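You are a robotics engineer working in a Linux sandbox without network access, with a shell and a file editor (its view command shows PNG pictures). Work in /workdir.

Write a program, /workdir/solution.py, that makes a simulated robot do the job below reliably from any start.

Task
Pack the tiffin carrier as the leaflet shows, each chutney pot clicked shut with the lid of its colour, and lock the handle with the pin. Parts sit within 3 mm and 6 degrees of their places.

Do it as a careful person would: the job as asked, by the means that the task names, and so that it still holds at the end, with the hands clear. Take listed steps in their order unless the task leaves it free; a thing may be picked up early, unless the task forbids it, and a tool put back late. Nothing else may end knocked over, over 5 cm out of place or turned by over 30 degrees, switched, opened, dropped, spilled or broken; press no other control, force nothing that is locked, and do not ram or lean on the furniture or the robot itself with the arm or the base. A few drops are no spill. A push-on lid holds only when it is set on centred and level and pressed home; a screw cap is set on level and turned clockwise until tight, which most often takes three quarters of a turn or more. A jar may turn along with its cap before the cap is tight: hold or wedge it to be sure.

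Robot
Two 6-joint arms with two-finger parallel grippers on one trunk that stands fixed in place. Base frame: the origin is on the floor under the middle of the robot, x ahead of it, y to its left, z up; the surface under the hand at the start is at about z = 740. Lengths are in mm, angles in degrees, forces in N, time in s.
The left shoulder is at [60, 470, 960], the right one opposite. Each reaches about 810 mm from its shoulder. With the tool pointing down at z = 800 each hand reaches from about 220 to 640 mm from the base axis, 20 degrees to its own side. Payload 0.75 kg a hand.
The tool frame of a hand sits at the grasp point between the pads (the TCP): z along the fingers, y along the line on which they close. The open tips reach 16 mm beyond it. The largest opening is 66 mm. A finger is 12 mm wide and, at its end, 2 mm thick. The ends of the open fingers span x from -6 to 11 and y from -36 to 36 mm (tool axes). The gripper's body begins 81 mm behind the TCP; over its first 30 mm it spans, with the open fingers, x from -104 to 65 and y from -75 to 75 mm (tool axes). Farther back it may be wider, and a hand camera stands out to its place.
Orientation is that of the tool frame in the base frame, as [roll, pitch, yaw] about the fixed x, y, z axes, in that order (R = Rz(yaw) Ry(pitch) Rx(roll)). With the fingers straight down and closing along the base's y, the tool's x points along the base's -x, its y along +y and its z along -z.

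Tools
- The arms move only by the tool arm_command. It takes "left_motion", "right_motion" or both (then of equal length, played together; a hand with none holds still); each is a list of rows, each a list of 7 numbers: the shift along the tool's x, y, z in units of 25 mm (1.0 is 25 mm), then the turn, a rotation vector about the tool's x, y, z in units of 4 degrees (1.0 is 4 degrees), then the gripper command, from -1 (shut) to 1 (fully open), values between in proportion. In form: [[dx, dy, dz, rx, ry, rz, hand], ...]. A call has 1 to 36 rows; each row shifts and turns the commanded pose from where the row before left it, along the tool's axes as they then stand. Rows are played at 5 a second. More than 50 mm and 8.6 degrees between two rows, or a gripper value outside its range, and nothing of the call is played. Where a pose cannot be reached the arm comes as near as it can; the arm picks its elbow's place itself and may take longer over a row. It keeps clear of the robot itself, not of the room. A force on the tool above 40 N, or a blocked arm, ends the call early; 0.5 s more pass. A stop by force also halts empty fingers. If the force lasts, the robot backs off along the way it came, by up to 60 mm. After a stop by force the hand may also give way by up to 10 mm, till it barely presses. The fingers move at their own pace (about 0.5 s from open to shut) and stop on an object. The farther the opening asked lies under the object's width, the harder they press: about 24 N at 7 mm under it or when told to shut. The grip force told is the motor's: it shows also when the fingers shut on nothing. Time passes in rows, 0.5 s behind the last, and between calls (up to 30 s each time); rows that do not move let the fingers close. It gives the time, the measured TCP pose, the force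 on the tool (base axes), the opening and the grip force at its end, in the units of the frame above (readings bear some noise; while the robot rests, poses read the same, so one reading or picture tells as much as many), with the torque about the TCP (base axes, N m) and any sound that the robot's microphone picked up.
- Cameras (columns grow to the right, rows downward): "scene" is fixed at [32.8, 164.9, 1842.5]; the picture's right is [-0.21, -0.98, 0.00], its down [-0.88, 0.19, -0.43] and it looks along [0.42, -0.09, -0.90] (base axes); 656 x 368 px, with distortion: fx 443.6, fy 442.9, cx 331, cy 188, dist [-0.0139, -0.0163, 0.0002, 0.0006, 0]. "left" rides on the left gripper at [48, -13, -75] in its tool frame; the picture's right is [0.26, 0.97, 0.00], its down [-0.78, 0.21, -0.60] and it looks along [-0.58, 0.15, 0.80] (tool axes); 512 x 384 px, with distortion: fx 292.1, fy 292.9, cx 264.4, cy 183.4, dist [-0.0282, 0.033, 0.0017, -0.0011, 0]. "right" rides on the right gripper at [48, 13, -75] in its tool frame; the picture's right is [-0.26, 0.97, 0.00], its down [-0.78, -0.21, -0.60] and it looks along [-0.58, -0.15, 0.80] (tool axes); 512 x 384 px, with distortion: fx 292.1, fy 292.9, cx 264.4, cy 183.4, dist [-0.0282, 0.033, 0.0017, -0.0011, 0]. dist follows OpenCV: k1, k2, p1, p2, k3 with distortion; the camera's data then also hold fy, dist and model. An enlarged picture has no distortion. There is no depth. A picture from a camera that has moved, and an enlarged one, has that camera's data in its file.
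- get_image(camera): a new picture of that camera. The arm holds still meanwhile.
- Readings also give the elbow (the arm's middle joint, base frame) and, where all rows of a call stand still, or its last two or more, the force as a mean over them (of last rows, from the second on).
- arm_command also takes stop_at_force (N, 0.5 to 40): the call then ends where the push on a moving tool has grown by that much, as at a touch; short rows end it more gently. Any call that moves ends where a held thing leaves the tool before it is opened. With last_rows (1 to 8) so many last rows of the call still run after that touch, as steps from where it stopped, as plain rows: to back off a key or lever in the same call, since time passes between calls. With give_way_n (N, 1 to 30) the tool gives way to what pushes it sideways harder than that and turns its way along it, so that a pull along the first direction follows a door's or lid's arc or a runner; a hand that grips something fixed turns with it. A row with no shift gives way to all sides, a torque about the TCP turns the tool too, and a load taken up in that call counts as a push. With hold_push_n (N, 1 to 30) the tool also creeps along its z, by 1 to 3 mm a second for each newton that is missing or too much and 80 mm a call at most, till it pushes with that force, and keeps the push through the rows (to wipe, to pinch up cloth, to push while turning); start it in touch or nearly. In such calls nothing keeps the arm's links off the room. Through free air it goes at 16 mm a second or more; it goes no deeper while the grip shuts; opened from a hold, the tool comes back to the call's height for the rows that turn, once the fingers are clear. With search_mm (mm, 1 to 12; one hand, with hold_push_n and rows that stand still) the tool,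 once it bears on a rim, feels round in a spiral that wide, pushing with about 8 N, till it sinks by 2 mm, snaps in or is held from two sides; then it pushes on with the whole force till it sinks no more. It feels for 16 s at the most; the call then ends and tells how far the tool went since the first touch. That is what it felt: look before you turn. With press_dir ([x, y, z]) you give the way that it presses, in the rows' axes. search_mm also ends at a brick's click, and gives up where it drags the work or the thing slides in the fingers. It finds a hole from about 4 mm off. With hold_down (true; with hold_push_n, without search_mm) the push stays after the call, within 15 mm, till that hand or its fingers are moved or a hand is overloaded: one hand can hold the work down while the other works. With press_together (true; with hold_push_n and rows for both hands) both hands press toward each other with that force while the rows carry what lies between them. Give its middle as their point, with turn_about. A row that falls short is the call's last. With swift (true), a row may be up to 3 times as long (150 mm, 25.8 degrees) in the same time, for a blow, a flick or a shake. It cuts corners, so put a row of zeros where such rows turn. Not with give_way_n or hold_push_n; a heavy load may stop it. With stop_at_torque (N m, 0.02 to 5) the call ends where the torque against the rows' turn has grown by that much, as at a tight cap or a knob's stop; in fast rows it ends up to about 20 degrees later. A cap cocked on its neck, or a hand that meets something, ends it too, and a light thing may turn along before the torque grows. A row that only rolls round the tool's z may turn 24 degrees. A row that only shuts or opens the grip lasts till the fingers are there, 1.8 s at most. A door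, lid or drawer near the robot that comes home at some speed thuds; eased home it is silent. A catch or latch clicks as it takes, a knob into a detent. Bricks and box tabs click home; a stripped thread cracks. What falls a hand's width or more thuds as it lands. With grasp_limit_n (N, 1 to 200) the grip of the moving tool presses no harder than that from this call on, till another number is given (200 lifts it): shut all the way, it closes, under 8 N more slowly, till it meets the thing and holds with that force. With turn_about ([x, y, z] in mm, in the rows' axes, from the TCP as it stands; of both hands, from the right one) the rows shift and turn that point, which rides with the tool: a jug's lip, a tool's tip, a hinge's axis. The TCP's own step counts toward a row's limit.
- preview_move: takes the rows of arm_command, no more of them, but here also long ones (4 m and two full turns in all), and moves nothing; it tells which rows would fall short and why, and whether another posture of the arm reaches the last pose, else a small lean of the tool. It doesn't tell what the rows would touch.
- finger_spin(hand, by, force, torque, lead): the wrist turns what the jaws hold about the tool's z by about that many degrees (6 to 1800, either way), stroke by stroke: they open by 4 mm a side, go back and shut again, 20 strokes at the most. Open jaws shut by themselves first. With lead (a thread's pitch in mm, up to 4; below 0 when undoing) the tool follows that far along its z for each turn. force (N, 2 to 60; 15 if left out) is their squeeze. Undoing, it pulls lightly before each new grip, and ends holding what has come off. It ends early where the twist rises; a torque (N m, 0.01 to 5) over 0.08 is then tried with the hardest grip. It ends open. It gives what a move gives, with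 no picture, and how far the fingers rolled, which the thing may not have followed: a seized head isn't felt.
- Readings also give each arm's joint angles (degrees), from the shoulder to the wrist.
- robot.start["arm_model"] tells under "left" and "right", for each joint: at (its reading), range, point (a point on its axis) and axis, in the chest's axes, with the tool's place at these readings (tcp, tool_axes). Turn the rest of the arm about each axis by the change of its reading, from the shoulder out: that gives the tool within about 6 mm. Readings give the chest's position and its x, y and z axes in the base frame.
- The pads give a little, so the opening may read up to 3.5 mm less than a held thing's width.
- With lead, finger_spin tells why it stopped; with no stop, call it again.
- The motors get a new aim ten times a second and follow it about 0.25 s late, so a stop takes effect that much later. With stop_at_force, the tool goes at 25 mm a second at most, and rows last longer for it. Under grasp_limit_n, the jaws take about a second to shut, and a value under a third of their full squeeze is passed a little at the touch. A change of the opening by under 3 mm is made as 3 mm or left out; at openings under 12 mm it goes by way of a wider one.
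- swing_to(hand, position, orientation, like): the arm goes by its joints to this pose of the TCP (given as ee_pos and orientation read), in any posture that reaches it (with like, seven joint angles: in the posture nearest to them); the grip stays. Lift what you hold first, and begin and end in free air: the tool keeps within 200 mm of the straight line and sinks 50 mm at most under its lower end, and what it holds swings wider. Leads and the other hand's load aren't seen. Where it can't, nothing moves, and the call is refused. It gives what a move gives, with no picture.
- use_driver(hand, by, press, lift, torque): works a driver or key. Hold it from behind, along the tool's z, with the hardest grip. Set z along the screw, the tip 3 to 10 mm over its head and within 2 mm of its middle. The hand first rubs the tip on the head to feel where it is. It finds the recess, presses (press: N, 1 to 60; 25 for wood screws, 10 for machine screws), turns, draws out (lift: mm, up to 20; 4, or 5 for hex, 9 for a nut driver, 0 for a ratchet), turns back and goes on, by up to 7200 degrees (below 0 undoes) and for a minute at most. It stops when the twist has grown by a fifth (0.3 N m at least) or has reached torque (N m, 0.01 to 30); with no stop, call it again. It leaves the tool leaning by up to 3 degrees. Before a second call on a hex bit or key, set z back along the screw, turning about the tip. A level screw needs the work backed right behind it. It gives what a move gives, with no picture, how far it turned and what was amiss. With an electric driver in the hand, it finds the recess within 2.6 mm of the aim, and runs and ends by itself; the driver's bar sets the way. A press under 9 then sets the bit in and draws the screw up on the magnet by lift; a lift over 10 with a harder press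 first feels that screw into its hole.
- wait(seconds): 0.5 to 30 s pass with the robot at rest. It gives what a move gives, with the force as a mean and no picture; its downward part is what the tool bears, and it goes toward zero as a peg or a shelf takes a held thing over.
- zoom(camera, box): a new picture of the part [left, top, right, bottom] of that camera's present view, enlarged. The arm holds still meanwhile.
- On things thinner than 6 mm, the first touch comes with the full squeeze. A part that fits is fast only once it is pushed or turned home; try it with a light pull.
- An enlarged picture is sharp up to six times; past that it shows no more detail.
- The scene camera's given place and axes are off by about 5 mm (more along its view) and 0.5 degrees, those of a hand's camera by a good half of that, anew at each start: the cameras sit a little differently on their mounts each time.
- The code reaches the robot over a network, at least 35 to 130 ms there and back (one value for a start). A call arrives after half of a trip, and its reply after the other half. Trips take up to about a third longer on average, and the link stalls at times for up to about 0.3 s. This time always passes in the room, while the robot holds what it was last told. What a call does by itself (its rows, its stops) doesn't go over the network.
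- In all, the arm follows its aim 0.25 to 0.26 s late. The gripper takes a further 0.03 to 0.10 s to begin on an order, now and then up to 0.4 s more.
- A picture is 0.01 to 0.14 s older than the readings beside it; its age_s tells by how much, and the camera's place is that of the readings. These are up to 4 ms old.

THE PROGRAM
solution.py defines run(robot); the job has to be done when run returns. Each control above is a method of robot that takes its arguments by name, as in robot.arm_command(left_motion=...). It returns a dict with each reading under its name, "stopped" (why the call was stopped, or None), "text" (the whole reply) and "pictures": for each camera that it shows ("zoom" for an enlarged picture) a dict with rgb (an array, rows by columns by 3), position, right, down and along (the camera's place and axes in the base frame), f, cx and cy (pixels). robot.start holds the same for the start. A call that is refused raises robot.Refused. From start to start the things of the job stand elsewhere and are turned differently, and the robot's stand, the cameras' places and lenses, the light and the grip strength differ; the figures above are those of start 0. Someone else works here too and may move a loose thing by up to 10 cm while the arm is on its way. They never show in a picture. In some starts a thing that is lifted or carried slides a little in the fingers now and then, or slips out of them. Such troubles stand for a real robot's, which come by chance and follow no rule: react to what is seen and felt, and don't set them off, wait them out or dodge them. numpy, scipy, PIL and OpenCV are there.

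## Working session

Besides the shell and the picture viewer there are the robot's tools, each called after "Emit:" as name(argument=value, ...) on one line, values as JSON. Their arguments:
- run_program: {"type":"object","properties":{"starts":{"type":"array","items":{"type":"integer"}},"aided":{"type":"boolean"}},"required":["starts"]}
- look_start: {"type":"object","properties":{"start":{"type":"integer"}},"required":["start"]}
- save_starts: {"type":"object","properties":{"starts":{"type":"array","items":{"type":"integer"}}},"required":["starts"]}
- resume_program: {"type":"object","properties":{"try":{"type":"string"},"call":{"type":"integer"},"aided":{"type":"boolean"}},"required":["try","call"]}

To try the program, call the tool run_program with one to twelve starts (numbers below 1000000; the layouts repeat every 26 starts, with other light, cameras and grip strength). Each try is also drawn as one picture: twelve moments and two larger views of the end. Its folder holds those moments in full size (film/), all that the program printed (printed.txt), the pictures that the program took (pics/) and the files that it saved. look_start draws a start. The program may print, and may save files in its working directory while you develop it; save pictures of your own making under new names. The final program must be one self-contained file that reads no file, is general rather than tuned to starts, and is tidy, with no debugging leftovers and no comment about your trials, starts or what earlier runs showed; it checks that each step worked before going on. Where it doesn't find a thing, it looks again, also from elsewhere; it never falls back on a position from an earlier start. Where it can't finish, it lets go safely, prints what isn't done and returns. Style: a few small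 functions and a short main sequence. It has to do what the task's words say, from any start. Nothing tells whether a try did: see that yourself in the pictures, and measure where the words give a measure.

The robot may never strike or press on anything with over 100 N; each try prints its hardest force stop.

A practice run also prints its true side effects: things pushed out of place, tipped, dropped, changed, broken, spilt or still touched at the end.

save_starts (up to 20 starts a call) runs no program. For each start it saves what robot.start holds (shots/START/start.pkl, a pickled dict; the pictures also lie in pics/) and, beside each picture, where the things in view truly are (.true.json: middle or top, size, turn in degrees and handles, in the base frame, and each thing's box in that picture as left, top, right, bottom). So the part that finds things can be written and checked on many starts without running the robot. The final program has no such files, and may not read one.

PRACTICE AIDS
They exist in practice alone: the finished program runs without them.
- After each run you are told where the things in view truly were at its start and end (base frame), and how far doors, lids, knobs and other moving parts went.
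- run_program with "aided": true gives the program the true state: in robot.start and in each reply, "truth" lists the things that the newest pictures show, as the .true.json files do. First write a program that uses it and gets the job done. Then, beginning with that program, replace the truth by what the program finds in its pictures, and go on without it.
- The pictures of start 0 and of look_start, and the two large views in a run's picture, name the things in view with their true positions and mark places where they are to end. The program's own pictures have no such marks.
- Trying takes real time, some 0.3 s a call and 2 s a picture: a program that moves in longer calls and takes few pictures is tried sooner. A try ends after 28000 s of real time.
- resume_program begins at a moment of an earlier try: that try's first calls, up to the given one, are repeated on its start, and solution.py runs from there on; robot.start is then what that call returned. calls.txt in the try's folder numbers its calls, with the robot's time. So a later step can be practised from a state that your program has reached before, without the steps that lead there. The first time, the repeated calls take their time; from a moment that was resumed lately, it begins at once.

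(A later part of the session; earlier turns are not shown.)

Emit:
run_program(starts=[0,2,3,6,7,9,12,8], aided=true)

```text
start 0: the program ran to its end; ended at 3511 s after 1150 calls; force stops 0; side effects: none; picture: runs/023_start0/film.png
truly, at the start (base frame, mm): tiffin carrier middle [545.0, 80.0, 827.0], turned -90.0 degrees; ribbed tin middle [397.0, 255.0, 764.0], turned 171.0 degrees; three well tin middle [407.0, 454.0, 764.0], turned -120.0 degrees; quartered tin middle [625.0, 411.0, 764.0], turned -175.0 degrees; cheela roll middle [712.0, -301.0, 753.0], turned -41.0 degrees; cheela roll middle [521.0, -383.0, 753.0], turned 14.0 degrees; cheela roll middle [503.0, -182.0, 761.0], turned -91.0 degrees; laddoo middle [385.0, -310.0, 764.0], turned -90.0 degrees; laddoo middle [330.0, -128.0, 756.0], turned -4.0 degrees; laddoo middle [555.0, -310.0, 764.0], turned -90.0 degrees; laddoo middle [562.0, -226.0, 764.0], turned -90.0 degrees; green chutney pot middle [493.0, -45.0, 753.0], turned 96.0 degrees; red chutney pot middle [408.0, -68.0, 753.0], turned 149.0 degrees; green chutney pot middle [317.0, -278.0, 753.0], turned 2.0 degrees; tiffin lid middle [562.0, 246.0, 749.0], turned -87.0 degrees; carrying handle middle [410.0, 59.0, 786.0], turned -90.0 degrees
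truly, at the end (base frame, mm): tiffin carrier middle [524.0, 93.0, 827.0], turned -89.0 degrees; ribbed tin middle [524.0, 94.0, 770.0], turned -89.0 degrees; three well tin middle [523.0, 95.0, 812.0], turned 91.0 degrees; quartered tin middle [523.0, 96.0, 854.0], turned -89.0 degrees; cheela roll middle [492.0, 93.0, 763.0], turned 91.0 degrees; green chutney pot middle [525.0, 57.0, 805.0], turned 17.0 degrees; red chutney pot middle [523.0, 96.0, 805.0], turned 132.0 degrees; tiffin lid middle [523.0, 97.0, 881.0], turned -85.0 degrees; carrying handle middle [524.0, 94.0, 917.0], turned -89.0 degrees; tiffin pin middle [525.0, 85.0, 898.0], turned -179.0 degrees; red pot lid middle [523.0, 96.0, 817.0], turned 78.0 degrees; purple kulfi mould middle [420.0, -515.0, 782.0], turned -90.0 degrees; green kulfi mould middle [420.0, -440.0, 782.0], turned -90.0 degrees; bow handle middle [418.0, -715.0, 804.0], turned -90.0 degrees; holed deck middle [372.0, -715.0, 762.0], turned -90.0 degrees; orange kulfi mould middle [515.0, -515.0, 782.0], turned -90.0 degrees
calls 1150 real 2770 cpu 115

start 2: the program ran to its end; ended at 3494 s after 1174 calls; force stops 0; side effects: none; picture: runs/023_start2/film.png
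truly, at the start (base frame, mm): tiffin carrier middle [487.0, 76.0, 827.0], turned -93.0 degrees; ribbed tin middle [360.0, 260.0, 764.0], turned -90.0 degrees; three well tin middle [376.0, 463.0, 764.0], turned -88.0 degrees; quartered tin middle [555.0, 456.0, 764.0], turned -172.0 degrees; cheela roll middle [274.0, -194.0, 753.0], turned -97.0 degrees; cheela roll middle [400.0, -271.0, 761.0], turned -94.0 degrees; cheela roll middle [426.0, -362.0, 758.0], turned -52.0 degrees; laddoo middle [335.0, -310.0, 764.0], turned -90.0 degrees; laddoo middle [684.0, -335.0, 756.0], turned -80.0 degrees; laddoo middle [505.0, -310.0, 764.0], turned -90.0 degrees; laddoo middle [547.0, -123.0, 756.0], turned -140.0 degrees; green chutney pot middle [373.0, -76.0, 753.0], turned 161.0 degrees; red chutney pot middle [550.0, -39.0, 753.0], turned -104.0 degrees; green chutney pot middle [305.0, -64.0, 753.0], turned -65.0 degrees; tiffin lid middle [516.0, 273.0, 749.0], turned -94.0 degrees; carrying handle middle [350.0, 63.0, 786.0], turned -97.0 degrees
truly, at the end (base frame, mm): tiffin carrier middle [487.0, 76.0, 827.0], turned -92.0 degrees; ribbed tin middle [487.0, 77.0, 770.0], turned 87.0 degrees; three well tin middle [487.0, 78.0, 812.0], turned -93.0 degrees; quartered tin middle [487.0, 77.0, 854.0], turned 87.0 degrees; green chutney pot middle [489.0, 116.0, 805.0], turned -53.0 degrees; tiffin lid middle [487.0, 76.0, 881.0], turned 113.0 degrees; carrying handle middle [486.0, 77.0, 917.0], turned -92.0 degrees; tiffin pin middle [487.0, 67.0, 898.0], turned 178.0 degrees; red pot lid middle [486.0, 78.0, 817.0], turned 151.0 degrees; green pot lid middle [484.0, 40.0, 818.0], turned 4.0 degrees; purple kulfi mould middle [370.0, -515.0, 782.0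], turned -90.0 degrees; bow handle middle [368.0, -715.0, 804.0], turned -90.0 degrees; green kulfi mould middle [370.0, -440.0, 782.0], turned -90.0 degrees; orange kulfi mould middle [465.0, -515.0, 782.0], turned -90.0 degrees; holed deck middle [322.0, -715.0, 762.0], turned -90.0 degrees; steamer plate middle [378.0, 663.0, 751.0], turned -90.0 degrees
calls 1174 real 2519 cpu 152

start 3: the program ran to its end; ended at 4759 s after 1667 calls; force stops 0; side effects: none; picture: runs/023_start3/film.png
truly, at the start (base frame, mm): tiffin carrier middle [481.0, 177.0, 827.0], turned -88.0 degrees; ribbed tin middle [364.0, 365.0, 764.0], turned -90.0 degrees; three well tin middle [335.0, 547.0, 764.0], turned -94.0 degrees; quartered tin middle [540.0, 536.0, 764.0], turned 35.0 degrees; cheela roll middle [552.0, -40.0, 753.0], turned -109.0 degrees; cheela roll middle [358.0, -109.0, 761.0], turned 170.0 degrees; cheela roll middle [301.0, -181.0, 761.0], turned -153.0 degrees; laddoo middle [332.0, -280.0, 756.0], turned 40.0 degrees; laddoo middle [588.0, -117.0, 756.0], turned 126.0 degrees; laddoo middle [505.0, -210.0, 764.0], turned -90.0 degrees; laddoo middle [637.0, -263.0, 756.0], turned -77.0 degrees; green chutney pot middle [413.0, 55.0, 753.0], turned 3.0 degrees; red chutney pot middle [478.0, 56.0, 753.0], turned 98.0 degrees; green chutney pot middle [319.0, -28.0, 753.0], turned -161.0 degrees; tiffin lid middle [507.0, 354.0, 749.0], turned -87.0 degrees; carrying handle middle [339.0, 157.0, 786.0], turned -92.0 degrees
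truly, at the end (base frame, mm): tiffin carrier middle [482.0, 174.0, 827.0], turned -88.0 degrees; ribbed tin middle [481.0, 175.0, 770.0], turned -88.0 degrees; three well tin middle [481.0, 175.0, 812.0], turned 91.0 degrees; quartered tin middle [482.0, 175.0, 854.0], turned -88.0 degrees; green chutney pot middle [481.0, 137.0, 805.0], turned -56.0 degrees; red chutney pot middle [480.0, 175.0, 805.0], turned -5.0 degrees; tiffin lid middle [481.0, 176.0, 881.0], turned -85.0 degrees; carrying handle middle [483.0, 175.0, 917.0], turned -88.0 degrees; tiffin pin middle [460.0, 152.0, 884.0], turned 16.0 degrees; green pot lid middle [481.0, 137.0, 817.0], turned 145.0 degrees; red pot lid middle [480.0, 175.0, 817.0], turned 46.0 degrees; green potato dumpling middle [534.0, 859.0, 763.0], turned -90.0 degrees; green potato dumpling middle [534.0, 803.0, 763.0], turned -53.0 degrees; steamer stand middle [485.0, 965.0, 793.0], turned -90.0 degrees; green dumpling board middle [534.0, 775.0, 744.0], turned -90.0 degrees; green potato dumpling middle [534.0, 747.0, 763.0], turned -16.0 degrees
EXC the pin could not be packed
calls 1667 real 3695 cpu 250

start 6: the program ran to its end; ended at 3915 s after 1529 calls; force stops 0; side effects: tf laddoo1 is still touched; picture: runs/023_start6/film.png
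truly, at the start (base frame, mm): tiffin carrier middle [482.0, 139.0, 827.0], turned -90.0 degrees; ribbed tin middle [345.0, 326.0, 764.0], turned -54.0 degrees; three well tin middle [370.0, 518.0, 764.0], turned -88.0 degrees; quartered tin middle [692.0, 412.0, 764.0], turned -7.0 degrees; cheela roll middle [320.0, -330.0, 753.0], turned -10.0 degrees; cheela roll middle [421.0, -164.0, 761.0], turned -38.0 degrees; cheela roll middle [505.0, -180.0, 761.0], turned -7.0 degrees; laddoo middle [326.0, -254.0, 764.0], turned -91.0 degrees; laddoo middle [430.0, -332.0, 756.0], turned -67.0 degrees; laddoo middle [445.0, -66.0, 756.0], turned 78.0 degrees; laddoo middle [610.0, -211.0, 756.0], turned -93.0 degrees; green chutney pot middle [330.0, -60.0, 753.0], turned -80.0 degrees; red chutney pot middle [388.0, -38.0, 753.0], turned -78.0 degrees; green chutney pot middle [457.0, 13.0, 753.0], turned 84.0 degrees; tiffin lid middle [518.0, 302.0, 749.0], turned -90.0 degrees; carrying handle middle [360.0, 109.0, 786.0], turned -90.0 degrees
truly, at the end (base frame, mm): tiffin carrier middle [482.0, 139.0, 827.0], turned -89.0 degrees; ribbed tin middle [482.0, 140.0, 770.0], turned -88.0 degrees; three well tin middle [481.0, 141.0, 812.0], turned 91.0 degrees; quartered tin middle [481.0, 141.0, 854.0], turned -89.0 degrees; cheela roll middle [481.0, 142.0, 763.0], turned 91.0 degrees; cheela roll middle [451.0, 136.0, 763.0], turned -89.0 degrees; laddoo middle [453.0, 109.0, 850.0], turned -18.0 degrees; laddoo middle [317.0, 600.0, 809.0], turned -177.0 degrees; laddoo middle [506.0, 118.0, 850.0], turned 91.0 degrees; green chutney pot middle [482.0, 103.0, 805.0], turned -108.0 degrees; red chutney pot middle [481.0, 141.0, 805.0], turned -85.0 degrees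; green chutney pot middle [480.0, 179.0, 805.0], turned 169.0 degrees; tiffin lid middle [518.0, 302.0, 749.0], turned -90.0 degrees; carrying handle middle [360.0, 109.0, 786.0], turned -90.0 degrees; tiffin pin middle [310.0, 110.0, 763.0], turned 0.0 degrees; green pot lid middle [481.0, 103.0, 818.0], turned 64.0 degrees
EXC the laddoo could not be packed
calls 1529 real 2841 cpu 202

start 7: the program ran to its end; ended at 2915 s after 974 calls; force stops 0; side effects: none; picture: runs/023_start7/film.png
truly, at the start (base frame, mm): tiffin carrier middle [482.0, 116.0, 827.0], turned -88.0 degrees; ribbed tin middle [348.0, 304.0, 764.0], turned -88.0 degrees; three well tin middle [369.0, 494.0, 764.0], turned 3.0 degrees; quartered tin middle [633.0, 494.0, 764.0], turned -59.0 degrees; cheela roll middle [311.0, -103.0, 753.0], turned 172.0 degrees; cheela roll middle [267.0, -295.0, 753.0], turned -90.0 degrees; cheela roll middle [444.0, -324.0, 753.0], turned 23.0 degrees; laddoo middle [705.0, -185.0, 756.0], turned 163.0 degrees; laddoo middle [600.0, -115.0, 756.0], turned 88.0 degrees; laddoo middle [309.0, -375.0, 756.0], turned -136.0 degrees; laddoo middle [512.0, -176.0, 764.0], turned -90.0 degrees; green chutney pot middle [541.0, -69.0, 753.0], turned 147.0 degrees; red chutney pot middle [296.0, -21.0, 753.0], turned 92.0 degrees; green chutney pot middle [475.0, -65.0, 753.0], turned 49.0 degrees; tiffin lid middle [506.0, 305.0, 749.0], turned -91.0 degrees; carrying handle middle [357.0, 100.0, 786.0], turned -96.0 degrees
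truly, at the end (base frame, mm): tiffin carrier middle [482.0, 116.0, 827.0], turned -89.0 degrees; ribbed tin middle [483.0, 115.0, 770.0], turned -89.0 degrees; three well tin middle [482.0, 115.0, 812.0], turned -88.0 degrees; quartered tin middle [483.0, 114.0, 854.0], turned -89.0 degrees; cheela roll middle [451.0, 114.0, 763.0], turned -89.0 degrees; red chutney pot middle [482.0, 115.0, 805.0], turned 102.0 degrees; tiffin lid middle [482.0, 115.0, 881.0], turned -20.0 degrees; carrying handle middle [481.0, 117.0, 917.0], turned -88.0 degrees; tiffin pin middle [482.0, 104.0, 898.0], turned -178.0 degrees; green pot lid middle [483.0, 77.0, 817.0], turned -9.0 degrees; green pot lid middle [481.0, 154.0, 817.0], turned -116.0 degrees; bow handle middle [368.0, -665.0, 804.0], turned -90.0 degrees; purple kulfi mould middle [370.0, -465.0, 782.0], turned -90.0 degrees; holed deck middle [322.0, -665.0, 762.0], turned -90.0 degrees; green kulfi mould middle [370.0, -390.0, 782.0], turned -90.0 degrees; deck rest middle [340.0, -665.0, 752.0], turned -90.0 degrees
calls 974 real 2122 cpu 132

start 9: the program ran to its end; ended at 3522 s after 1177 calls; force stops 0; side effects: none; picture: runs/023_start9/film.png
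truly, at the start (base frame, mm): tiffin carrier middle [508.0, 108.0, 827.0], turned -95.0 degrees; ribbed tin middle [371.0, 329.0, 764.0], turned -95.0 degrees; three well tin middle [355.0, 525.0, 764.0], turned 12.0 degrees; quartered tin middle [646.0, 490.0, 764.0], turned 163.0 degrees; cheela roll middle [266.0, -144.0, 753.0], turned 90.0 degrees; cheela roll middle [451.0, -153.0, 761.0], turned 68.0 degrees; cheela roll middle [535.0, -55.0, 753.0], turned -179.0 degrees; laddoo middle [298.0, -363.0, 756.0], turned -59.0 degrees; laddoo middle [410.0, -260.0, 764.0], turned -90.0 degrees; laddoo middle [627.0, -322.0, 756.0], turned 158.0 degrees; laddoo middle [327.0, -21.0, 756.0], turned -79.0 degrees; green chutney pot middle [345.0, -78.0, 753.0], turned -33.0 degrees; red chutney pot middle [273.0, -24.0, 753.0], turned -147.0 degrees; green chutney pot middle [633.0, -238.0, 753.0], turned -22.0 degrees; tiffin lid middle [518.0, 302.0, 749.0], turned -90.0 degrees; carrying handle middle [364.0, 119.0, 786.0], turned -85.0 degrees
truly, at the end (base frame, mm): tiffin carrier middle [508.0, 108.0, 827.0], turned -95.0 degrees; ribbed tin middle [508.0, 109.0, 770.0], turned 85.0 degrees; three well tin middle [508.0, 109.0, 812.0], turned -95.0 degrees; quartered tin middle [508.0, 110.0, 854.0], turned 84.0 degrees; cheela roll middle [509.0, 108.0, 763.0], turned -95.0 degrees; laddoo middle [531.0, 82.0, 850.0], turned 20.0 degrees; green chutney pot middle [504.0, 70.0, 805.0], turned -66.0 degrees; tiffin lid middle [508.0, 110.0, 881.0], turned 45.0 degrees; carrying handle middle [507.0, 109.0, 917.0], turned -95.0 degrees; tiffin pin middle [507.0, 100.0, 898.0], turned 175.0 degrees; red pot lid middle [507.0, 109.0, 817.0], turned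 -105.0 degrees; green pot lid middle [510.0, 147.0, 817.0], turned -162.0 degrees; bow handle middle [368.0, -665.0, 804.0], turned -90.0 degrees; purple kulfi mould middle [370.0, -465.0, 782.0], turned -90.0 degrees; holed deck middle [322.0, -665.0, 762.0], turned -90.0 degrees; green kulfi mould middle [370.0, -390.0, 782.0], turned -90.0 degrees
calls 1177 real 2703 cpu 144

start 12: the program ran to its end; ended at 1747 s after 636 calls; force stops 0; side effects: none; picture: runs/023_start12/film.png
truly, at the start (base frame, mm): tiffin carrier middle [539.0, 135.0, 827.0], turned -85.0 degrees; ribbed tin middle [414.0, 309.0, 764.0], turned -87.0 degrees; three well tin middle [389.0, 516.0, 764.0], turned -94.0 degrees; quartered tin middle [700.0, 499.0, 764.0], turned 80.0 degrees; cheela roll middle [431.0, -166.0, 761.0], turned 122.0 degrees; cheela roll middle [501.0, 13.0, 753.0], turned 13.0 degrees; cheela roll middle [544.0, -146.0, 761.0], turned -40.0 degrees; laddoo middle [385.0, -260.0, 764.0], turned -90.0 degrees; laddoo middle [672.0, -320.0, 756.0], turned -147.0 degrees; laddoo middle [728.0, -212.0, 756.0], turned -110.0 degrees; laddoo middle [644.0, -199.0, 756.0], turned 121.0 degrees; green chutney pot middle [472.0, -334.0, 753.0], turned 68.0 degrees; red chutney pot middle [444.0, -42.0, 753.0], turned 1.0 degrees; green chutney pot middle [350.0, -60.0, 753.0], turned -156.0 degrees; tiffin lid middle [569.0, 325.0, 749.0], turned -88.0 degrees; carrying handle middle [410.0, 109.0, 786.0], turned -90.0 degrees
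truly, at the end (base frame, mm): tiffin carrier middle [539.0, 134.0, 827.0], turned -84.0 degrees; ribbed tin middle [539.0, 135.0, 770.0], turned -84.0 degrees; three well tin middle [539.0, 136.0, 812.0], turned -85.0 degrees; quartered tin middle [700.0, 499.0, 764.0], turned 80.0 degrees; cheela roll middle [571.0, 138.0, 763.0], turned -85.0 degrees; cheela roll middle [507.0, 133.0, 763.0], turned -84.0 degrees; laddoo middle [385.0, -260.0, 764.0], turned -90.0 degrees; laddoo middle [672.0, -320.0, 756.0], turned -147.0 degrees; laddoo middle [728.0, -212.0, 756.0], turned -110.0 degrees; laddoo middle [644.0, -199.0, 756.0], turned 121.0 degrees; green chutney pot middle [535.0, 174.0, 805.0], turned -151.0 degrees; red chutney pot middle [539.0, 136.0, 805.0], turned -24.0 degrees; green chutney pot middle [542.0, 99.0, 805.0], turned 177.0 degrees; tiffin lid middle [569.0, 325.0, 749.0], turned -88.0 degrees; carrying handle middle [410.0, 109.0, 786.0], turned -90.0 degrees; tiffin pin middle [361.0, 109.0, 763.0], turned 0.0 degrees
EXC the green lid could not be packed
calls 636 real 1203 cpu 82

start 8: the program ran to its end; ended at 2678 s after 909 calls; force stops 0; side effects: none; picture: runs/023_start8/film.png
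truly, at the start (base frame, mm): tiffin carrier middle [479.0, 241.0, 827.0], turned -94.0 degrees; ribbed tin middle [356.0, 415.0, 764.0], turned -87.0 degrees; three well tin middle [362.0, 628.0, 764.0], turned -91.0 degrees; quartered tin middle [549.0, 579.0, 764.0], turned 91.0 degrees; cheela roll middle [362.0, -251.0, 753.0], turned 36.0 degrees; cheela roll middle [403.0, -145.0, 761.0], turned -170.0 degrees; cheela roll middle [469.0, -82.0, 761.0], turned 19.0 degrees; laddoo middle [305.0, -165.0, 764.0], turned -91.0 degrees; laddoo middle [529.0, 16.0, 756.0], turned 174.0 degrees; laddoo middle [475.0, -169.0, 764.0], turned -91.0 degrees; laddoo middle [458.0, 26.0, 756.0], turned 111.0 degrees; green chutney pot middle [394.0, 21.0, 753.0], turned -89.0 degrees; red chutney pot middle [340.0, 63.0, 753.0], turned -104.0 degrees; green chutney pot middle [273.0, 26.0, 753.0], turned -32.0 degrees; tiffin lid middle [518.0, 402.0, 749.0], turned -90.0 degrees; carrying handle middle [344.0, 216.0, 786.0], turned -87.0 degrees
truly, at the end (base frame, mm): tiffin carrier middle [479.0, 240.0, 827.0], turned -94.0 degrees; ribbed tin middle [479.0, 241.0, 770.0], turned -93.0 degrees; three well tin middle [478.0, 241.0, 812.0], turned 86.0 degrees; quartered tin middle [478.0, 241.0, 854.0], turned -94.0 degrees; cheela roll middle [447.0, 241.0, 763.0], turned -92.0 degrees; laddoo middle [501.0, 214.0, 850.0], turned 56.0 degrees; green chutney pot middle [480.0, 279.0, 805.0], turned 49.0 degrees; red chutney pot middle [477.0, 241.0, 805.0], turned -140.0 degrees; tiffin lid middle [479.0, 241.0, 881.0], turned -104.0 degrees; carrying handle middle [478.0, 241.0, 917.0], turned -94.0 degrees; tiffin pin middle [479.0, 228.0, 898.0], turned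 176.0 degrees; green pot lid middle [475.0, 203.0, 817.0], turned 59.0 degrees; green pot lid middle [480.0, 279.0, 817.0], turned 8.0 degrees; bow handle middle [368.0, -565.0, 804.0], turned -90.0 degrees; holed deck middle [322.0, -565.0, 762.0], turned -90.0 degrees; deck rest middle [340.0, -565.0, 752.0], turned -90.0 degrees
calls 909 real 1942 cpu 119
```

```bash
cd /workdir; for s in 0 2 3 6 7 8 9 12; do echo "== $s"; grep -E "PRINT|FOUND" runs/023_start$s/notes.txt | grep -v calls | sed 's/PRINT the //; s/; the commanded pose is now the measured one//' | cut -c1-130 | uniq -f1; done
```

```text
== 0
[830] laddoo is not where it was
[839] FOUND laddoo [298.6 -75.9 757. ] [([498.0, 71.0, 850.0], 0), ([546.0, 73.0, 850.0], 0), ([555.0, -310.0, 764.0], 0), ([305.0
[1021] handle does not go down into its place
[1039] FOUND handle [404.1  60.5 760.2] [([411.0, 58.0, 786.0], 0)]
== 2
[84] left arm stopped: stopped in row 4 (left hand): the held thing left the tool
[93] FOUND ribbed tin [336.4 278.2 741.2] [([338.0, 278.0, 764.0], 0)]
[117] left arm stopped: stopped in row 5 (left hand): the held thing left the tool
[126] FOUND ribbed tin [256.1 292.1 740.1] [([257.0, 292.0, 764.0], 0)]
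[958] laddoo does not sit well in its place
[967] FOUND laddoo [515.4 105.4 849.4] [([461.0, 55.0, 850.0], 0), ([684.0, -335.0, 756.0], 0), ([516.0, 104.0, 850.0], 0), ([510.
== 3
[95] left arm stopped: stopped in row 13 (left hand): the held thing left the tool
[106] FOUND ribbed tin [482.1 181.2 746. ] [([482.0, 177.0, 770.0], 0)]
[177] cheela roll does not sit well in its place
[186] FOUND cheela roll [517.  184.3 764. ] [([552.0, -40.0, 753.0], 0), ([450.0, 176.0, 763.0], 0), ([516.0, 180.0, 763.0], 34)]
[205] PRINT something is in the way at the cheela roll
[216] FOUND cheela roll [517.  177.1 764.8] [([552.0, -40.0, 753.0], 0), ([450.0, 175.0, 763.0], 0), ([517.0, 173.0, 763.0], 6)]
[235] PRINT something is in the way at the cheela roll
[246] FOUND cheela roll [513.2 181.5 764.2] [([552.0, -40.0, 753.0], 0), ([450.0, 176.0, 763.0], 0), ([516.0, 178.0, 763.0], 0)]
[595] red lid is not where it was
[607] FOUND red lid [510.4   4.3 739.4] [([540.0, 536.0, 764.0], 0), ([479.0, 175.0, 805.0], 0)]
[797] laddoo is not to be seen in its place
[806] FOUND laddoo [509.8 152.8 850.7] [([332.0, -280.0, 756.0], 0), ([509.0, 149.0, 850.0], 0), ([505.0, -211.0, 764.0], 0), ([63
[885] left arm stopped: stopped in row 4 (left hand): the held thing left the tool
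[894] FOUND laddoo [295.   21.9 756.7] [([293.0, 19.0, 756.0], 0), ([504.0, 152.0, 850.0], 0), ([505.0, -211.0, 764.0], 0), ([637.
[967] left arm stopped: stopped in row 6 (left hand): the held thing left the tool
[976] FOUND laddoo [294.1  21.9 755.9] [([293.0, 19.0, 756.0], 0), ([504.0, 152.0, 850.0], 0), ([453.0, 152.0, 850.0], 0), ([637.0
[1240] pin is not to be seen in its place
[1319] FOUND pin None []
[1328] pin is not in sight
[1407] FOUND pin [550.7 744.6 763. ] []
[1423] pin is not where it was
[1442] FOUND pin [709.8 -93.2 764.2] []
[1451] PRINT no grip reaches the pin
[1540] FOUND pin [550.6 734.4 761.9] []
[1557] pin is not where it was
[1645] FOUND pin [550.7 807.7 763.5] []
[1665] pin is not where it was
[1667] PRINT EXC the pin could not be packed
== 6
[140] left arm stopped: stopped in row 5 (left hand): the held thing left the tool
[150] FOUND cheela roll [285.5  -8.3 754.2] [([320.0, -330.0, 753.0], 0), ([290.0, -12.0, 753.0], 36), ([505.0, -180.0, 761.0], 0)
[219] cheela roll does not sit well in its place
[228] FOUND cheela roll [446.3 139.9 762.3] [([320.0, -330.0, 753.0], 0), ([290.0, -12.0, 753.0], 36), ([451.0, 136.0, 763.0], 0)]
[785] laddoo is not to be seen in its place
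[794] FOUND laddoo [499.2 124.  850.2] [([326.0, -254.0, 764.0], 0), ([430.0, -332.0, 756.0], 0), ([505.0, 120.0, 850.0], 0), ([61
[806] laddoo is not to be seen in its place
[815] FOUND laddoo [498.8 124.9 850.2] [([326.0, -254.0, 764.0], 0), ([430.0, -332.0, 756.0], 0), ([505.0, 120.0, 850.0], 0), ([61
[827] laddoo is not to be seen in its place
[836] FOUND laddoo [498.9 124.9 850. ] [([326.0, -254.0, 764.0], 0), ([430.0, -332.0, 756.0], 0), ([505.0, 120.0, 850.0], 0), ([61
[904] laddoo is not to be seen in its place
[982] FOUND laddoo None [([455.0, 114.0, 850.0], 0), ([430.0, -332.0, 756.0], 0), ([505.0, 120.0, 850.0], 0), ([610.0, -211.0, 756
[1039] left arm stopped: stopped in row 8 (left hand): the held thing left the tool
[1119] FOUND laddoo None [([455.0, 114.0, 850.0], 0), ([430.0, -332.0, 756.0], 0), ([505.0, 120.0, 850.0], 0), ([508.0, 173.0, 851
[1176] left arm stopped: stopped in row 4 (left hand): the held thing left the tool
[1187] FOUND laddoo [483.7 156.9 871.2] [([453.0, 111.0, 850.0], 0), ([490.0, 152.0, 870.0], 170), ([506.0, 119.0, 850.0], 0), ([5
[1225] laddoo is not to be seen in its place
[1234] FOUND laddoo [463.6 133.7 873.4] [([453.0, 109.0, 850.0], 0), ([470.0, 130.0, 870.0], 89), ([506.0, 119.0, 850.0], 0), ([50
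[1265] left arm stopped: stopped in row 7 (left hand): the held thing left the tool
[1271] left arm stopped: stopped in row 5 (left hand): the held thing left the tool
[1281] FOUND laddoo [256.9 -45.8 758.4] [([453.0, 109.0, 850.0], 0), ([261.0, -48.0, 756.0], 51), ([506.0, 118.0, 850.0], 0), ([50
[1291] PRINT no grip reaches the laddoo
[1379] FOUND laddoo None [([453.0, 109.0, 850.0], 0), ([261.0, -48.0, 756.0], 51), ([506.0, 118.0, 850.0], 0), ([508.0, 172.0, 850
[1388] PRINT no grip reaches the laddoo
[1475] FOUND laddoo None [([453.0, 109.0, 850.0], 0), ([261.0, -48.0, 756.0], 51), ([506.0, 118.0, 850.0], 0), ([508.0, 172.0, 850
[1506] left arm stopped: stopped in row 4 (left hand): the held thing left the tool
[1512] laddoo sits badly in the hand
[1529] PRINT EXC the laddoo could not be packed
== 7
== 8
[311] carrier is not where it was
[328] FOUND green pot [396.8  22.1 739.5] [([394.0, 19.0, 754.0], 0), ([476.0, 205.0, 805.0], 0)]
[354] carrier is not where it was
[371] FOUND green pot [397.7  18.6 738.9] [([394.0, 16.0, 754.0], 0), ([476.0, 205.0, 805.0], 0)]
== 9
[84] left arm stopped: stopped in row 6 (left hand): the held thing left the tool
[93] FOUND ribbed tin [295.9 335.9 740.2] [([294.0, 335.0, 764.0], 0)]
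[331] left arm stopped: stopped in row 5 (left hand): the held thing left the tool
[340] FOUND three-well tin [356.  439.4 740.7] [([355.0, 439.0, 764.0], 0)]
[904] laddoo is not to be seen in its place
[913] FOUND laddoo [540.1 136.3 849. ] [([539.0, 135.0, 850.0], 0), ([481.0, 87.0, 850.0], 0), ([627.0, -322.0, 756.0], 0), ([532.
[971] right arm stopped: stopped in row 3 (right hand): the held thing left the tool
[980] FOUND laddoo [ 627.4 -319.9  756.6] [([536.0, 132.0, 850.0], 0), ([481.0, 87.0, 850.0], 0), ([626.0, -322.0, 756.0], 0), ([5
== 12
[288] three-well tin is not where it was
[299] FOUND three-well tin [374.1 422.3 740.6] [([372.0, 422.0, 764.0], 0)]
[464] PRINT no grip reaches the green lid
[473] FOUND green lid [595.6  18.7 739.9] [([535.0, 173.0, 805.0], 0), ([542.0, 98.0, 805.0], 0)]
[564] PRINT no grip reaches the green lid
[573] FOUND green lid [596.   18.8 740. ] [([535.0, 174.0, 805.0], 0), ([542.0, 99.0, 805.0], 0)]
[582] PRINT no grip reaches the green lid
[591] FOUND green lid [595.6  18.7 740.6] [([535.0, 174.0, 805.0], 0), ([542.0, 99.0, 805.0], 0)]
[600] PRINT no grip reaches the green lid
[609] FOUND green lid [595.9  18.8 740. ] [([535.0, 174.0, 805.0], 0), ([542.0, 99.0, 805.0], 0)]
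[618] PRINT no grip reaches the green lid
[627] FOUND green lid [595.8  18.7 740.2] [([535.0, 174.0, 805.0], 0), ([542.0, 99.0, 805.0], 0)]
[636] PRINT no grip reaches the green lid
[636] PRINT EXC the green lid could not be packed
```

```bash
cd /workdir && for p in "2 69 84" "2 102 117" "9 69 84" "9 316 331" "3 69 95"; do set -- $p; echo "== $1"; awk -v a=$2 -v b=$3 '{n=substr($1,2)+0} n>=a&&n<=b' runs/023_start$1/notes.txt | grep -E "PLAN|jaws 0|hand|SOUND|lower" | cut -c1-140; done; sed -n '84,85p' runs/023_start2/calls.txt | cut -c1-400; grep -h "jaws 0.00 -> [12]\.[0-9]* F [23]" runs/023_*/notes.txt | awk '{print $5,$7}' | tr '\n' ';'
```

```text
== 2
[69] PLAN ribbed tin left 0.05 l0 t0 d0 [358.9 260.4 740. ] -> [486.7  77.4 746. ]
[78]   jaws 0.00 -> 2.30 F 25.90 miss [ 0.1 -0.2  0.1] [ 0.2 -0.   0.1]
[81]   fit#2 ribbed tin hand 0.73 [-1.3 -0.8  0.8] [ 0.5 -0.3 -0.3]
[84] PRINT the left arm stopped: stopped in row 4 (left hand): the held thing left the tool; the commanded pose is now the measured one
== 2
[102] PLAN ribbed tin left 0.06 l0 t0 d0 [336.4 278.2 741.2] -> [486.8  77.2 745.7]
[111]   jaws 0.00 -> 2.30 F 26.00 miss [ 0.7 -0.3  0.4] [ 0.7 -0.4  0.4]
[114]   fit#6 ribbed tin hand 0.69 [-0.5 -1.4  1.1] [ 0.2 -0.2 -0.5]
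[117] PRINT the left arm stopped: stopped in row 5 (left hand): the held thing left the tool; the commanded pose is now the measured one
== 9
[69] PLAN ribbed tin left 0.05 l0 t0 d0 [372.3 329.1 739.9] -> [509.  109.  746.1]
[78]   jaws 0.00 -> 2.40 F 33.70 miss [ 0.3 -0.2 -0.1] [ 0.1 -0.2 -0.2]
[81]   fit#2 ribbed tin hand 0.58 [-1.3 -0.9  1.3] [ 0.6 -1.5  0.6]
[81]   fit#3 ribbed tin hand 0.36 [-0.5 -0.2  0.1] [-1.7  7.3  1.5]
[81]   fit#4 ribbed tin hand 0.62 [ 1.8 -0.8  1.4] [-0.7  4.7  1.2]
[81]   fit#5 ribbed tin hand 0.45 [-0.5 -0.8  0.9] [ 1.  -0.  -0.3]
[81]   fit#6 ribbed tin hand 0.27 [ 0.1 -0.5  1. ] [ 2.4 -4.4 -1. ]
[81]   fit#7 ribbed tin hand 0.10 [ 0.4 -0.4  1.1] [ 2.5 -0.4 -0.4]
[81]   fit#8 ribbed tin hand 0.38 [-0.4 -0.  -0.5] [-2.8  9.9  1.6]
[81]   fit#9 ribbed tin hand 0.57 [ 1.3 -0.3  0.4] [-2.1  6.7  1.2]
[81]   fit#10 ribbed tin hand 0.60 [ 2.3 -0.2  0.7] [-1.7 -1.1  0.1]
[81]   fit#11 ribbed tin hand 0.48 [ 0.4  0.  -0. ] [-0.3 -8.  -1.3]
[81]   fit#12 ribbed tin hand 0.08 [ 0.  -0.1  0.5] [ 1.8 -0.1 -0.3]
[81]   fit#13 ribbed tin hand 0.26 [-0.2  0.  -0.1] [-1.   5.9  1. ]
[81]   fit#14 ribbed tin hand 0.59 [-0.6 -0.9  0.9] [0.6 7.6 0.9]
[81]   fit#15 ribbed tin hand 0.58 [-1.3 -0.9  1.3] [ 0.6 -1.5  0.6]
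[81]   fit#16 ribbed tin hand 0.60 [-1.1 -0.5  0.8] [ 1.4 -8.1 -1.2]
[81]   fit#17 ribbed tin hand 0.12 [ 0.2 -0.2  0.7] [ 3.1 -1.3 -0.7]
[81]   fit#18 ribbed tin hand 0.42 [ 0.1 -0.1 -0. ] [-2.3 11.2  1.9]
[81]   fit#19 ribbed tin hand 0.60 [ 0.4 -0.2  0.1] [-1.3  7.1  1. ]
[81]   fit#20 ribbed tin hand 0.62 [-1.9 -0.1 -0.1] [-0.9 -0.7  0.4]
[81]   fit#21 ribbed tin hand 0.62 [-1.1 -0.1  0.2] [-0.9 -8.7 -0.5]
[81]   fit#22 ribbed tin hand 0.09 [ 0.  -0.1  0.2] [ 1.  -0.6 -0.3]
[81]   fit#23 ribbed tin hand 0.17 [-0.4  0.2 -0.1] [0.4 6.6 1.5]
[81]   fit#24 ribbed tin hand 0.57 [-0.1 -0.9  1.1] [1.  7.9 0.7]
[81]   fit#25 ribbed tin hand 0.62 [-0.1 -0.8  0.9] [ 0.9 -0.  -0.4]
[81]   fit#26 ribbed tin hand 0.49 [-2.5 -0.1 -0.2] [ 2.4 -5.8 -1.8]
[81]   fit#27 ribbed tin hand 0.11 [ 0.1 -0.2  0.6] [ 2.  -0.6 -0.4]
[81]   fit#28 ribbed tin hand 0.39 [ 0.2  0.1 -0.1] [-1.  11.4  2. ]
[81]   fit#29 ribbed tin hand 0.57 [-0.3 -0.3 -0.1] [-0.6  8.4  0.7]
[81]   fit#30 ribbed tin hand 0.59 [-0.2 -0.1 -0.2] [-0.8 -0.4  0.1]
[81]   fit#31 ribbed tin hand 0.29 [-1.  -0.7  0.9] [-0.6  0.4  0.1]
[81]   fit#32 ribbed tin hand 0.07 [ 0.2 -0.1  0.1] [-0.2 -3.1 -0.5]
[84] PRINT the left arm stopped: stopped in row 6 (left hand): the held thing left the tool; the commanded pose is now the measured one
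== 9
[316] PLAN three-well tin left 0.05 l0 t0 d0 [356.2 524.9 740.3] -> [510.1 109.3 788.1]
[325]   jaws 0.00 -> 2.40 F 33.00 miss [-1.1 -0.2 -0.4] [-0.6  0.1 -0.5]
[328]   fit#87 three-well tin hand 0.65 [ 0.  -1.   0.7] [ 0.4  0.5 -0.4]
[331] PRINT the left arm stopped: stopped in row 5 (left hand): the held thing left the tool; the commanded pose is now the measured one
== 3
[69] PLAN ribbed tin left 0.05 l0 t0 d0 [362.6 367.4 739.9] -> [481.6 180.7 746.1]
[78]   jaws 0.00 -> 2.40 F 32.90 miss [ 0.6 -0.8  0.3] [ 0.9 -0.4  0.1]
[81]   fit#2 ribbed tin hand 0.58 [-2.  -1.2  1.2] [ 0.9 -0.9 -0.6]
[81]   fit#3 ribbed tin hand 0.29 [-0.6 -0.  -0.2] [-1.   6.2  0.9]
[81]   fit#4 ribbed tin hand 0.40 [ 0.8 -0.3  0.5] [0.2 2.2 0. ]
[81]   fit#5 ribbed tin hand 0.41 [-0.8 -1.1  1.2] [ 0.9 -1.2 -0.7]
[81]   fit#6 ribbed tin hand 0.14 [ 0.3 -0.6  1.3] [ 2.9 -4.5 -0.9]
[81]   fit#7 ribbed tin hand 0.06 [ 0.4 -0.3  1. ] [ 3.7  0.  -0.6]
[81]   fit#8 ribbed tin hand 0.49 [ 0.1 -0.4  0.2] [-2.8 11.1  1.6]
[81]   fit#9 ribbed tin hand 0.62 [ 0.5 -0.9  0.9] [-2.7  5.2  1. ]
[81]   fit#10 ribbed tin hand 0.58 [ 2.  -0.6  0.8] [-1.4 -0.9 -0.6]
[81]   fit#11 ribbed tin hand 0.40 [-0.3 -0.5  0.4] [-0.5 -8.3 -1.7]
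[81]   fit#12 ribbed tin hand 0.10 [ 0.  -0.1  0.4] [ 2.1  0.3 -0.3]
[81]   fit#13 ribbed tin hand 0.17 [ 0.5  0.1 -0.1] [-0.7  0.2 -0.3]
[81]   fit#14 ribbed tin hand 0.45 [ 0.4 -0.8  1.2] [0.5 4.3 0.6]
[81]   fit#15 ribbed tin hand 0.58 [-2.  -1.2  1.2] [ 0.9 -0.9 -0.6]
[81]   fit#16 ribbed tin hand 0.12 [-0.1 -0.4  0.9] [ 3.1 -0.9 -0.4]
[81]   fit#17 ribbed tin hand 0.08 [ 0.3 -0.4  1. ] [ 3.5  0.9 -0.5]
[81]   fit#18 ribbed tin hand 0.19 [ 0.   0.3 -0.6] [-2.1  3.   0.3]
[81]   fit#19 ribbed tin hand 0.59 [-0.9 -0.6 -0. ] [-1.1  6.5  0.6]
[81]   fit#20 ribbed tin hand 0.58 [-2.4 -1.1  1. ] [-1.8 -0.8  0.1]
[81]   fit#21 ribbed tin hand 0.58 [-1.5 -0.5  0.4] [-0.9 -8.  -1.5]
[81]   fit#22 ribbed tin hand 0.08 [-0.1 -0.1  0.3] [ 1.3  1.4 -0.1]
[81]   fit#23 ribbed tin hand 0.21 [-0.5  0.   0. ] [0.5 3.5 1. ]
[81]   fit#24 ribbed tin hand 0.38 [ 0.6 -0.6  1.1] [1.  2.9 0.4]
[81]   fit#25 ribbed tin hand 0.43 [-0.2 -1.   1.2] [ 1.4 -0.5 -0.7]
[81]   fit#26 ribbed tin hand 0.23 [-0.3 -0.4  1. ] [ 2.6 -2.4 -0.5]
[81]   fit#27 ribbed tin hand 0.07 [ 0.1 -0.1  0.6] [ 2.7  0.4 -0.4]
[81]   fit#28 ribbed tin hand 0.12 [ 0.5  0.1 -0.3] [-1.8  1.8 -0.2]
[81]   fit#29 ribbed tin hand 0.50 [ 0.3 -0.5  0.4] [-0.9  5.4  0.6]
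[81]   fit#30 ribbed tin hand 0.43 [-0.3 -0.2 -0.1] [-0.2 -0.5 -0.6]
[81]   fit#31 ribbed tin hand 0.35 [-0.5 -1.3  2. ] [-0.9  1.2  0.1]
[81]   fit#32 ribbed tin hand 0.12 [ 0.5 -0.2  0.4] [ 0.  -3.2 -0.5]
[86]   fit#33 ribbed tin hand 0.46 [-0.2 -0.8  1.2] [-1.3 -0.3  0.8]
[86]   fit#34 ribbed tin hand 0.25 [-0.8 -0.2 -0. ] [-0.6  4.1  0.7]
[86]   fit#35 ribbed tin hand 0.31 [ 0.6 -0.4  0.5] [-3.  -0.1  0.4]
[86]   fit#36 ribbed tin hand 0.31 [ 0.  -0.1  0.1] [0.1 0.2 0. ]
[86]   fit#37 ribbed tin hand 0.29 [-0.1 -0.1  0.4] [ 1.3 -6.  -1.1]
[86]   fit#38 ribbed tin hand 0.04 [-0.  -0.1  0.5] [ 2.4  1.3 -0.3]
[86]   fit#39 ribbed tin hand 0.25 [-1.7  0.2 -0.6] [0.6 6.7 1.4]
[86]   fit#40 ribbed tin hand 0.26 [-0.4 -0.  -0.1] [-0.4  1.1  0.4]
[86]   fit#41 ribbed tin hand 0.50 [ 2.9 -0.1  0.4] [-3.5 -0.6  0.1]
[86]   fit#42 ribbed tin hand 0.30 [ 0.3  0.4 -0.5] [-1.  -6.3 -0.8]
[86]   fit#43 ribbed tin hand 0.10 [-0.1 -0.1  0.4] [ 2.2  0.1 -0.4]
[86]   fit#44 ribbed tin hand 0.33 [-1.9 -0.2 -0.1] [-2.5  7.4  2.3]
[86]   fit#45 ribbed tin hand 0.48 [-0.5 -0.7  1.1] [-1.7  6.5  1.8]
[86]   fit#46 ribbed tin hand 0.46 [-0.2 -0.8  1.2] [-1.3 -0.3  0.8]
[86]   fit#47 ribbed tin hand 0.30 [-1.4 -0.   0. ] [ 1.2 -5.6 -1.2]
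[86]   fit#48 ribbed tin hand 0.04 [ 0.  -0.1  0.5] [ 2.1  0.8 -0.3]
[86]   fit#49 ribbed tin hand 0.04 [ 0.1 -0.  -0.2] [-1.2  0.8 -0.3]
[86]   fit#50 ribbed tin hand 0.24 [-2.  -0.3  0.2] [0.8 5.5 1.9]
[86]   fit#51 ribbed tin hand 0.49 [-0.6 -0.1 -0.2] [-2.5  0.9  0.5]
[86]   fit#52 ribbed tin hand 0.48 [ 0.4 -0.2  0.2] [-2.7 -5.1 -0.9]
[86]   fit#53 ribbed tin hand 0.07 [ 0.3 -0.1  0.2] [-0.6 -3.  -0.4]
[86]   fit#54 ribbed tin hand 0.19 [-0.2  0.7 -0.9] [-0.6  4.9  1.1]
[86]   fit#55 ribbed tin hand 0.43 [-0.4 -0.3  0.2] [0.3 7.9 1.2]
[86]   fit#56 ribbed tin hand 0.44 [-0.6 -0.2  0.1] [ 0.3  0.8 -0. ]
[86]   fit#57 ribbed tin hand 0.34 [-0.9 -1.2  1.7] [-0.4 -0.8 -0.5]
[86]   fit#58 ribbed tin hand 0.13 [ 0.3 -0.2  0.5] [ 1.5 -2.8 -0.7]
[86]   fit#59 ribbed tin hand 0.04 [ 0.1  0.1 -0.3] [-1.2  1.2  0. ]
[86]   fit#60 ribbed tin hand 0.35 [-0.5  0.5 -0.9] [-1.   7.7  1.5]
[86]   fit#61 ribbed tin hand 0.41 [-1.3  0.6 -1.2] [-0.7  1.8  0.2]
[86]   fit#62 ribbed tin hand 0.33 [-0.8 -0.2  0.5] [-1.  -0.4  0.4]
[86]   fit#63 ribbed tin hand 0.27 [ 0.9 -0.1 -0. ] [-1.6 -6.2 -1.2]
[88]   fit#65 ribbed tin hand 0.48 [ 0.  -0.4  0.6] [-0.3  0.6  0.2]
[88]   fit#66 ribbed tin hand 0.17 [-0.7  0.1 -0.3] [-1.   2.3  0.7]
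[88]   fit#67 ribbed tin hand 0.29 [ 0.5 -0.6  0.5] [-3.1  1.5  0.2]
[88]   fit#68 ribbed tin hand 0.31 [ 0.1 -0.1  0.1] [ 0.   0.2 -0. ]
[88]   fit#69 ribbed tin hand 0.24 [-0.9 -0.   0.2] [ 1.7 -5.5 -1.1]
[88]   fit#70 ribbed tin hand 0.06 [-0.  -0.3  0.9] [ 3.4  1.9 -0.4]
[88]   fit#71 ribbed tin hand 0.16 [-1.4  0.4 -0.7] [0.6 5.5 1.3]
[88]   fit#72 ribbed tin hand 0.26 [-0.6 -0.3  0.2] [-0.2  2.7  0.6]
[88]   fit#73 ribbed tin hand 0.46 [ 2.6 -0.1  0.2] [-3.6 -1.  -0. ]
[88]   fit#74 ribbed tin hand 0.36 [ 0.8  0.2 -0.2] [-1.5 -6.2 -0.9]
[88]   fit#75 ribbed tin hand 0.10 [-0.1 -0.1  0.2] [ 1.3  0.5 -0.2]
[88]   fit#76 ribbed tin hand 0.25 [-0.5  0.4 -0.7] [-1.6  7.3  1.3]
[88]   fit#77 ribbed tin hand 0.49 [-0.5 -0.9  1.1] [-1.7  7.2  1.6]
[88]   fit#78 ribbed tin hand 0.48 [ 0.  -0.4  0.6] [-0.3  0.6  0.2]
[88]   fit#79 ribbed tin hand 0.30 [-1.7 -0.  -0.1] [ 1.6 -4.5 -1.4]
[88]   fit#80 ribbed tin hand 0.08 [-0.1 -0.2  0.7] [ 3.   1.5 -0.4]
[88]   fit#81 ribbed tin hand 0.04 [ 0.2  0.3 -0.6] [-2.2  1.2 -0.1]
[88]   fit#82 ribbed tin hand 0.18 [-2.2 -0.1  0.1] [0.9 4.5 1.8]
[88]   fit#83 ribbed tin hand 0.54 [-0.5 -0.1 -0.2] [-2.4  1.2  0.4]
[88]   fit#84 ribbed tin hand 0.52 [ 0.4 -0.2  0.2] [-2.6 -5.1 -0.9]
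[88]   fit#85 ribbed tin hand 0.07 [ 0.3 -0.2  0.2] [-0.5 -3.1 -0.5]
[88]   fit#86 ribbed tin hand 0.17 [-0.   0.2 -0.5] [-1.7  3.3  0.4]
[88]   fit#87 ribbed tin hand 0.41 [-0.5 -0.3  0.3] [0.4 8.2 1.2]
[88]   fit#88 ribbed tin hand 0.40 [-0.5 -0.3  0.2] [ 0.4  1.4 -0. ]
[88]   fit#89 ribbed tin hand 0.34 [-1.  -1.2  1.9] [-0.6 -0.8 -0.4]
[88]   fit#90 ribbed tin hand 0.11 [-0.1 -0.1  0.5] [ 2.3  1.1 -0.3]
[88]   fit#91 ribbed tin hand 0.12 [-0.2  0.4 -0.5] [-0.9  1.9  0.6]
[88]   fit#92 ribbed tin hand 0.41 [-0.7  0.5 -1.1] [-1.1  7.6  1.3]
[88]   fit#93 ribbed tin hand 0.36 [-0.9  0.6 -1.1] [-0.8  1.7  0.1]
[88]   fit#94 ribbed tin hand 0.32 [-0.7 -0.3  0.4] [-1.   0.2  0.1]
[88]   fit#95 ribbed tin hand 0.05 [ 0.  -0.   0.1] [ 0.1 -1.1 -0.2]
[95]   lower calls 7 [ 1.4 -0.3 57.2]
[95] PRINT the left arm stopped: stopped in row 13 (left hand): the held thing left the tool; the commanded pose is now the measured one
84 191.5 s swing_to
85 196.2 s arm_command
2.40 24.20;2.40 24.40;2.40 23.60;2.80 25.00;2.50 24.90;2.30 25.90;2.30 26.00;2.30 25.70;2.30 25.90;2.30 26.50;2.40 32.90;2.40 32.90;2.40 32.80;2.90 31.00;2.40 31.40;2.40 31.00;2.30 33.50;2.30 33.00;2.30 32.80;2.70 32.70;2.30 33.30;2.30 33.20;2.40 33.70;2.40 32.90;2.40 33.00;2.40 33.30;2.40 33.40;
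```

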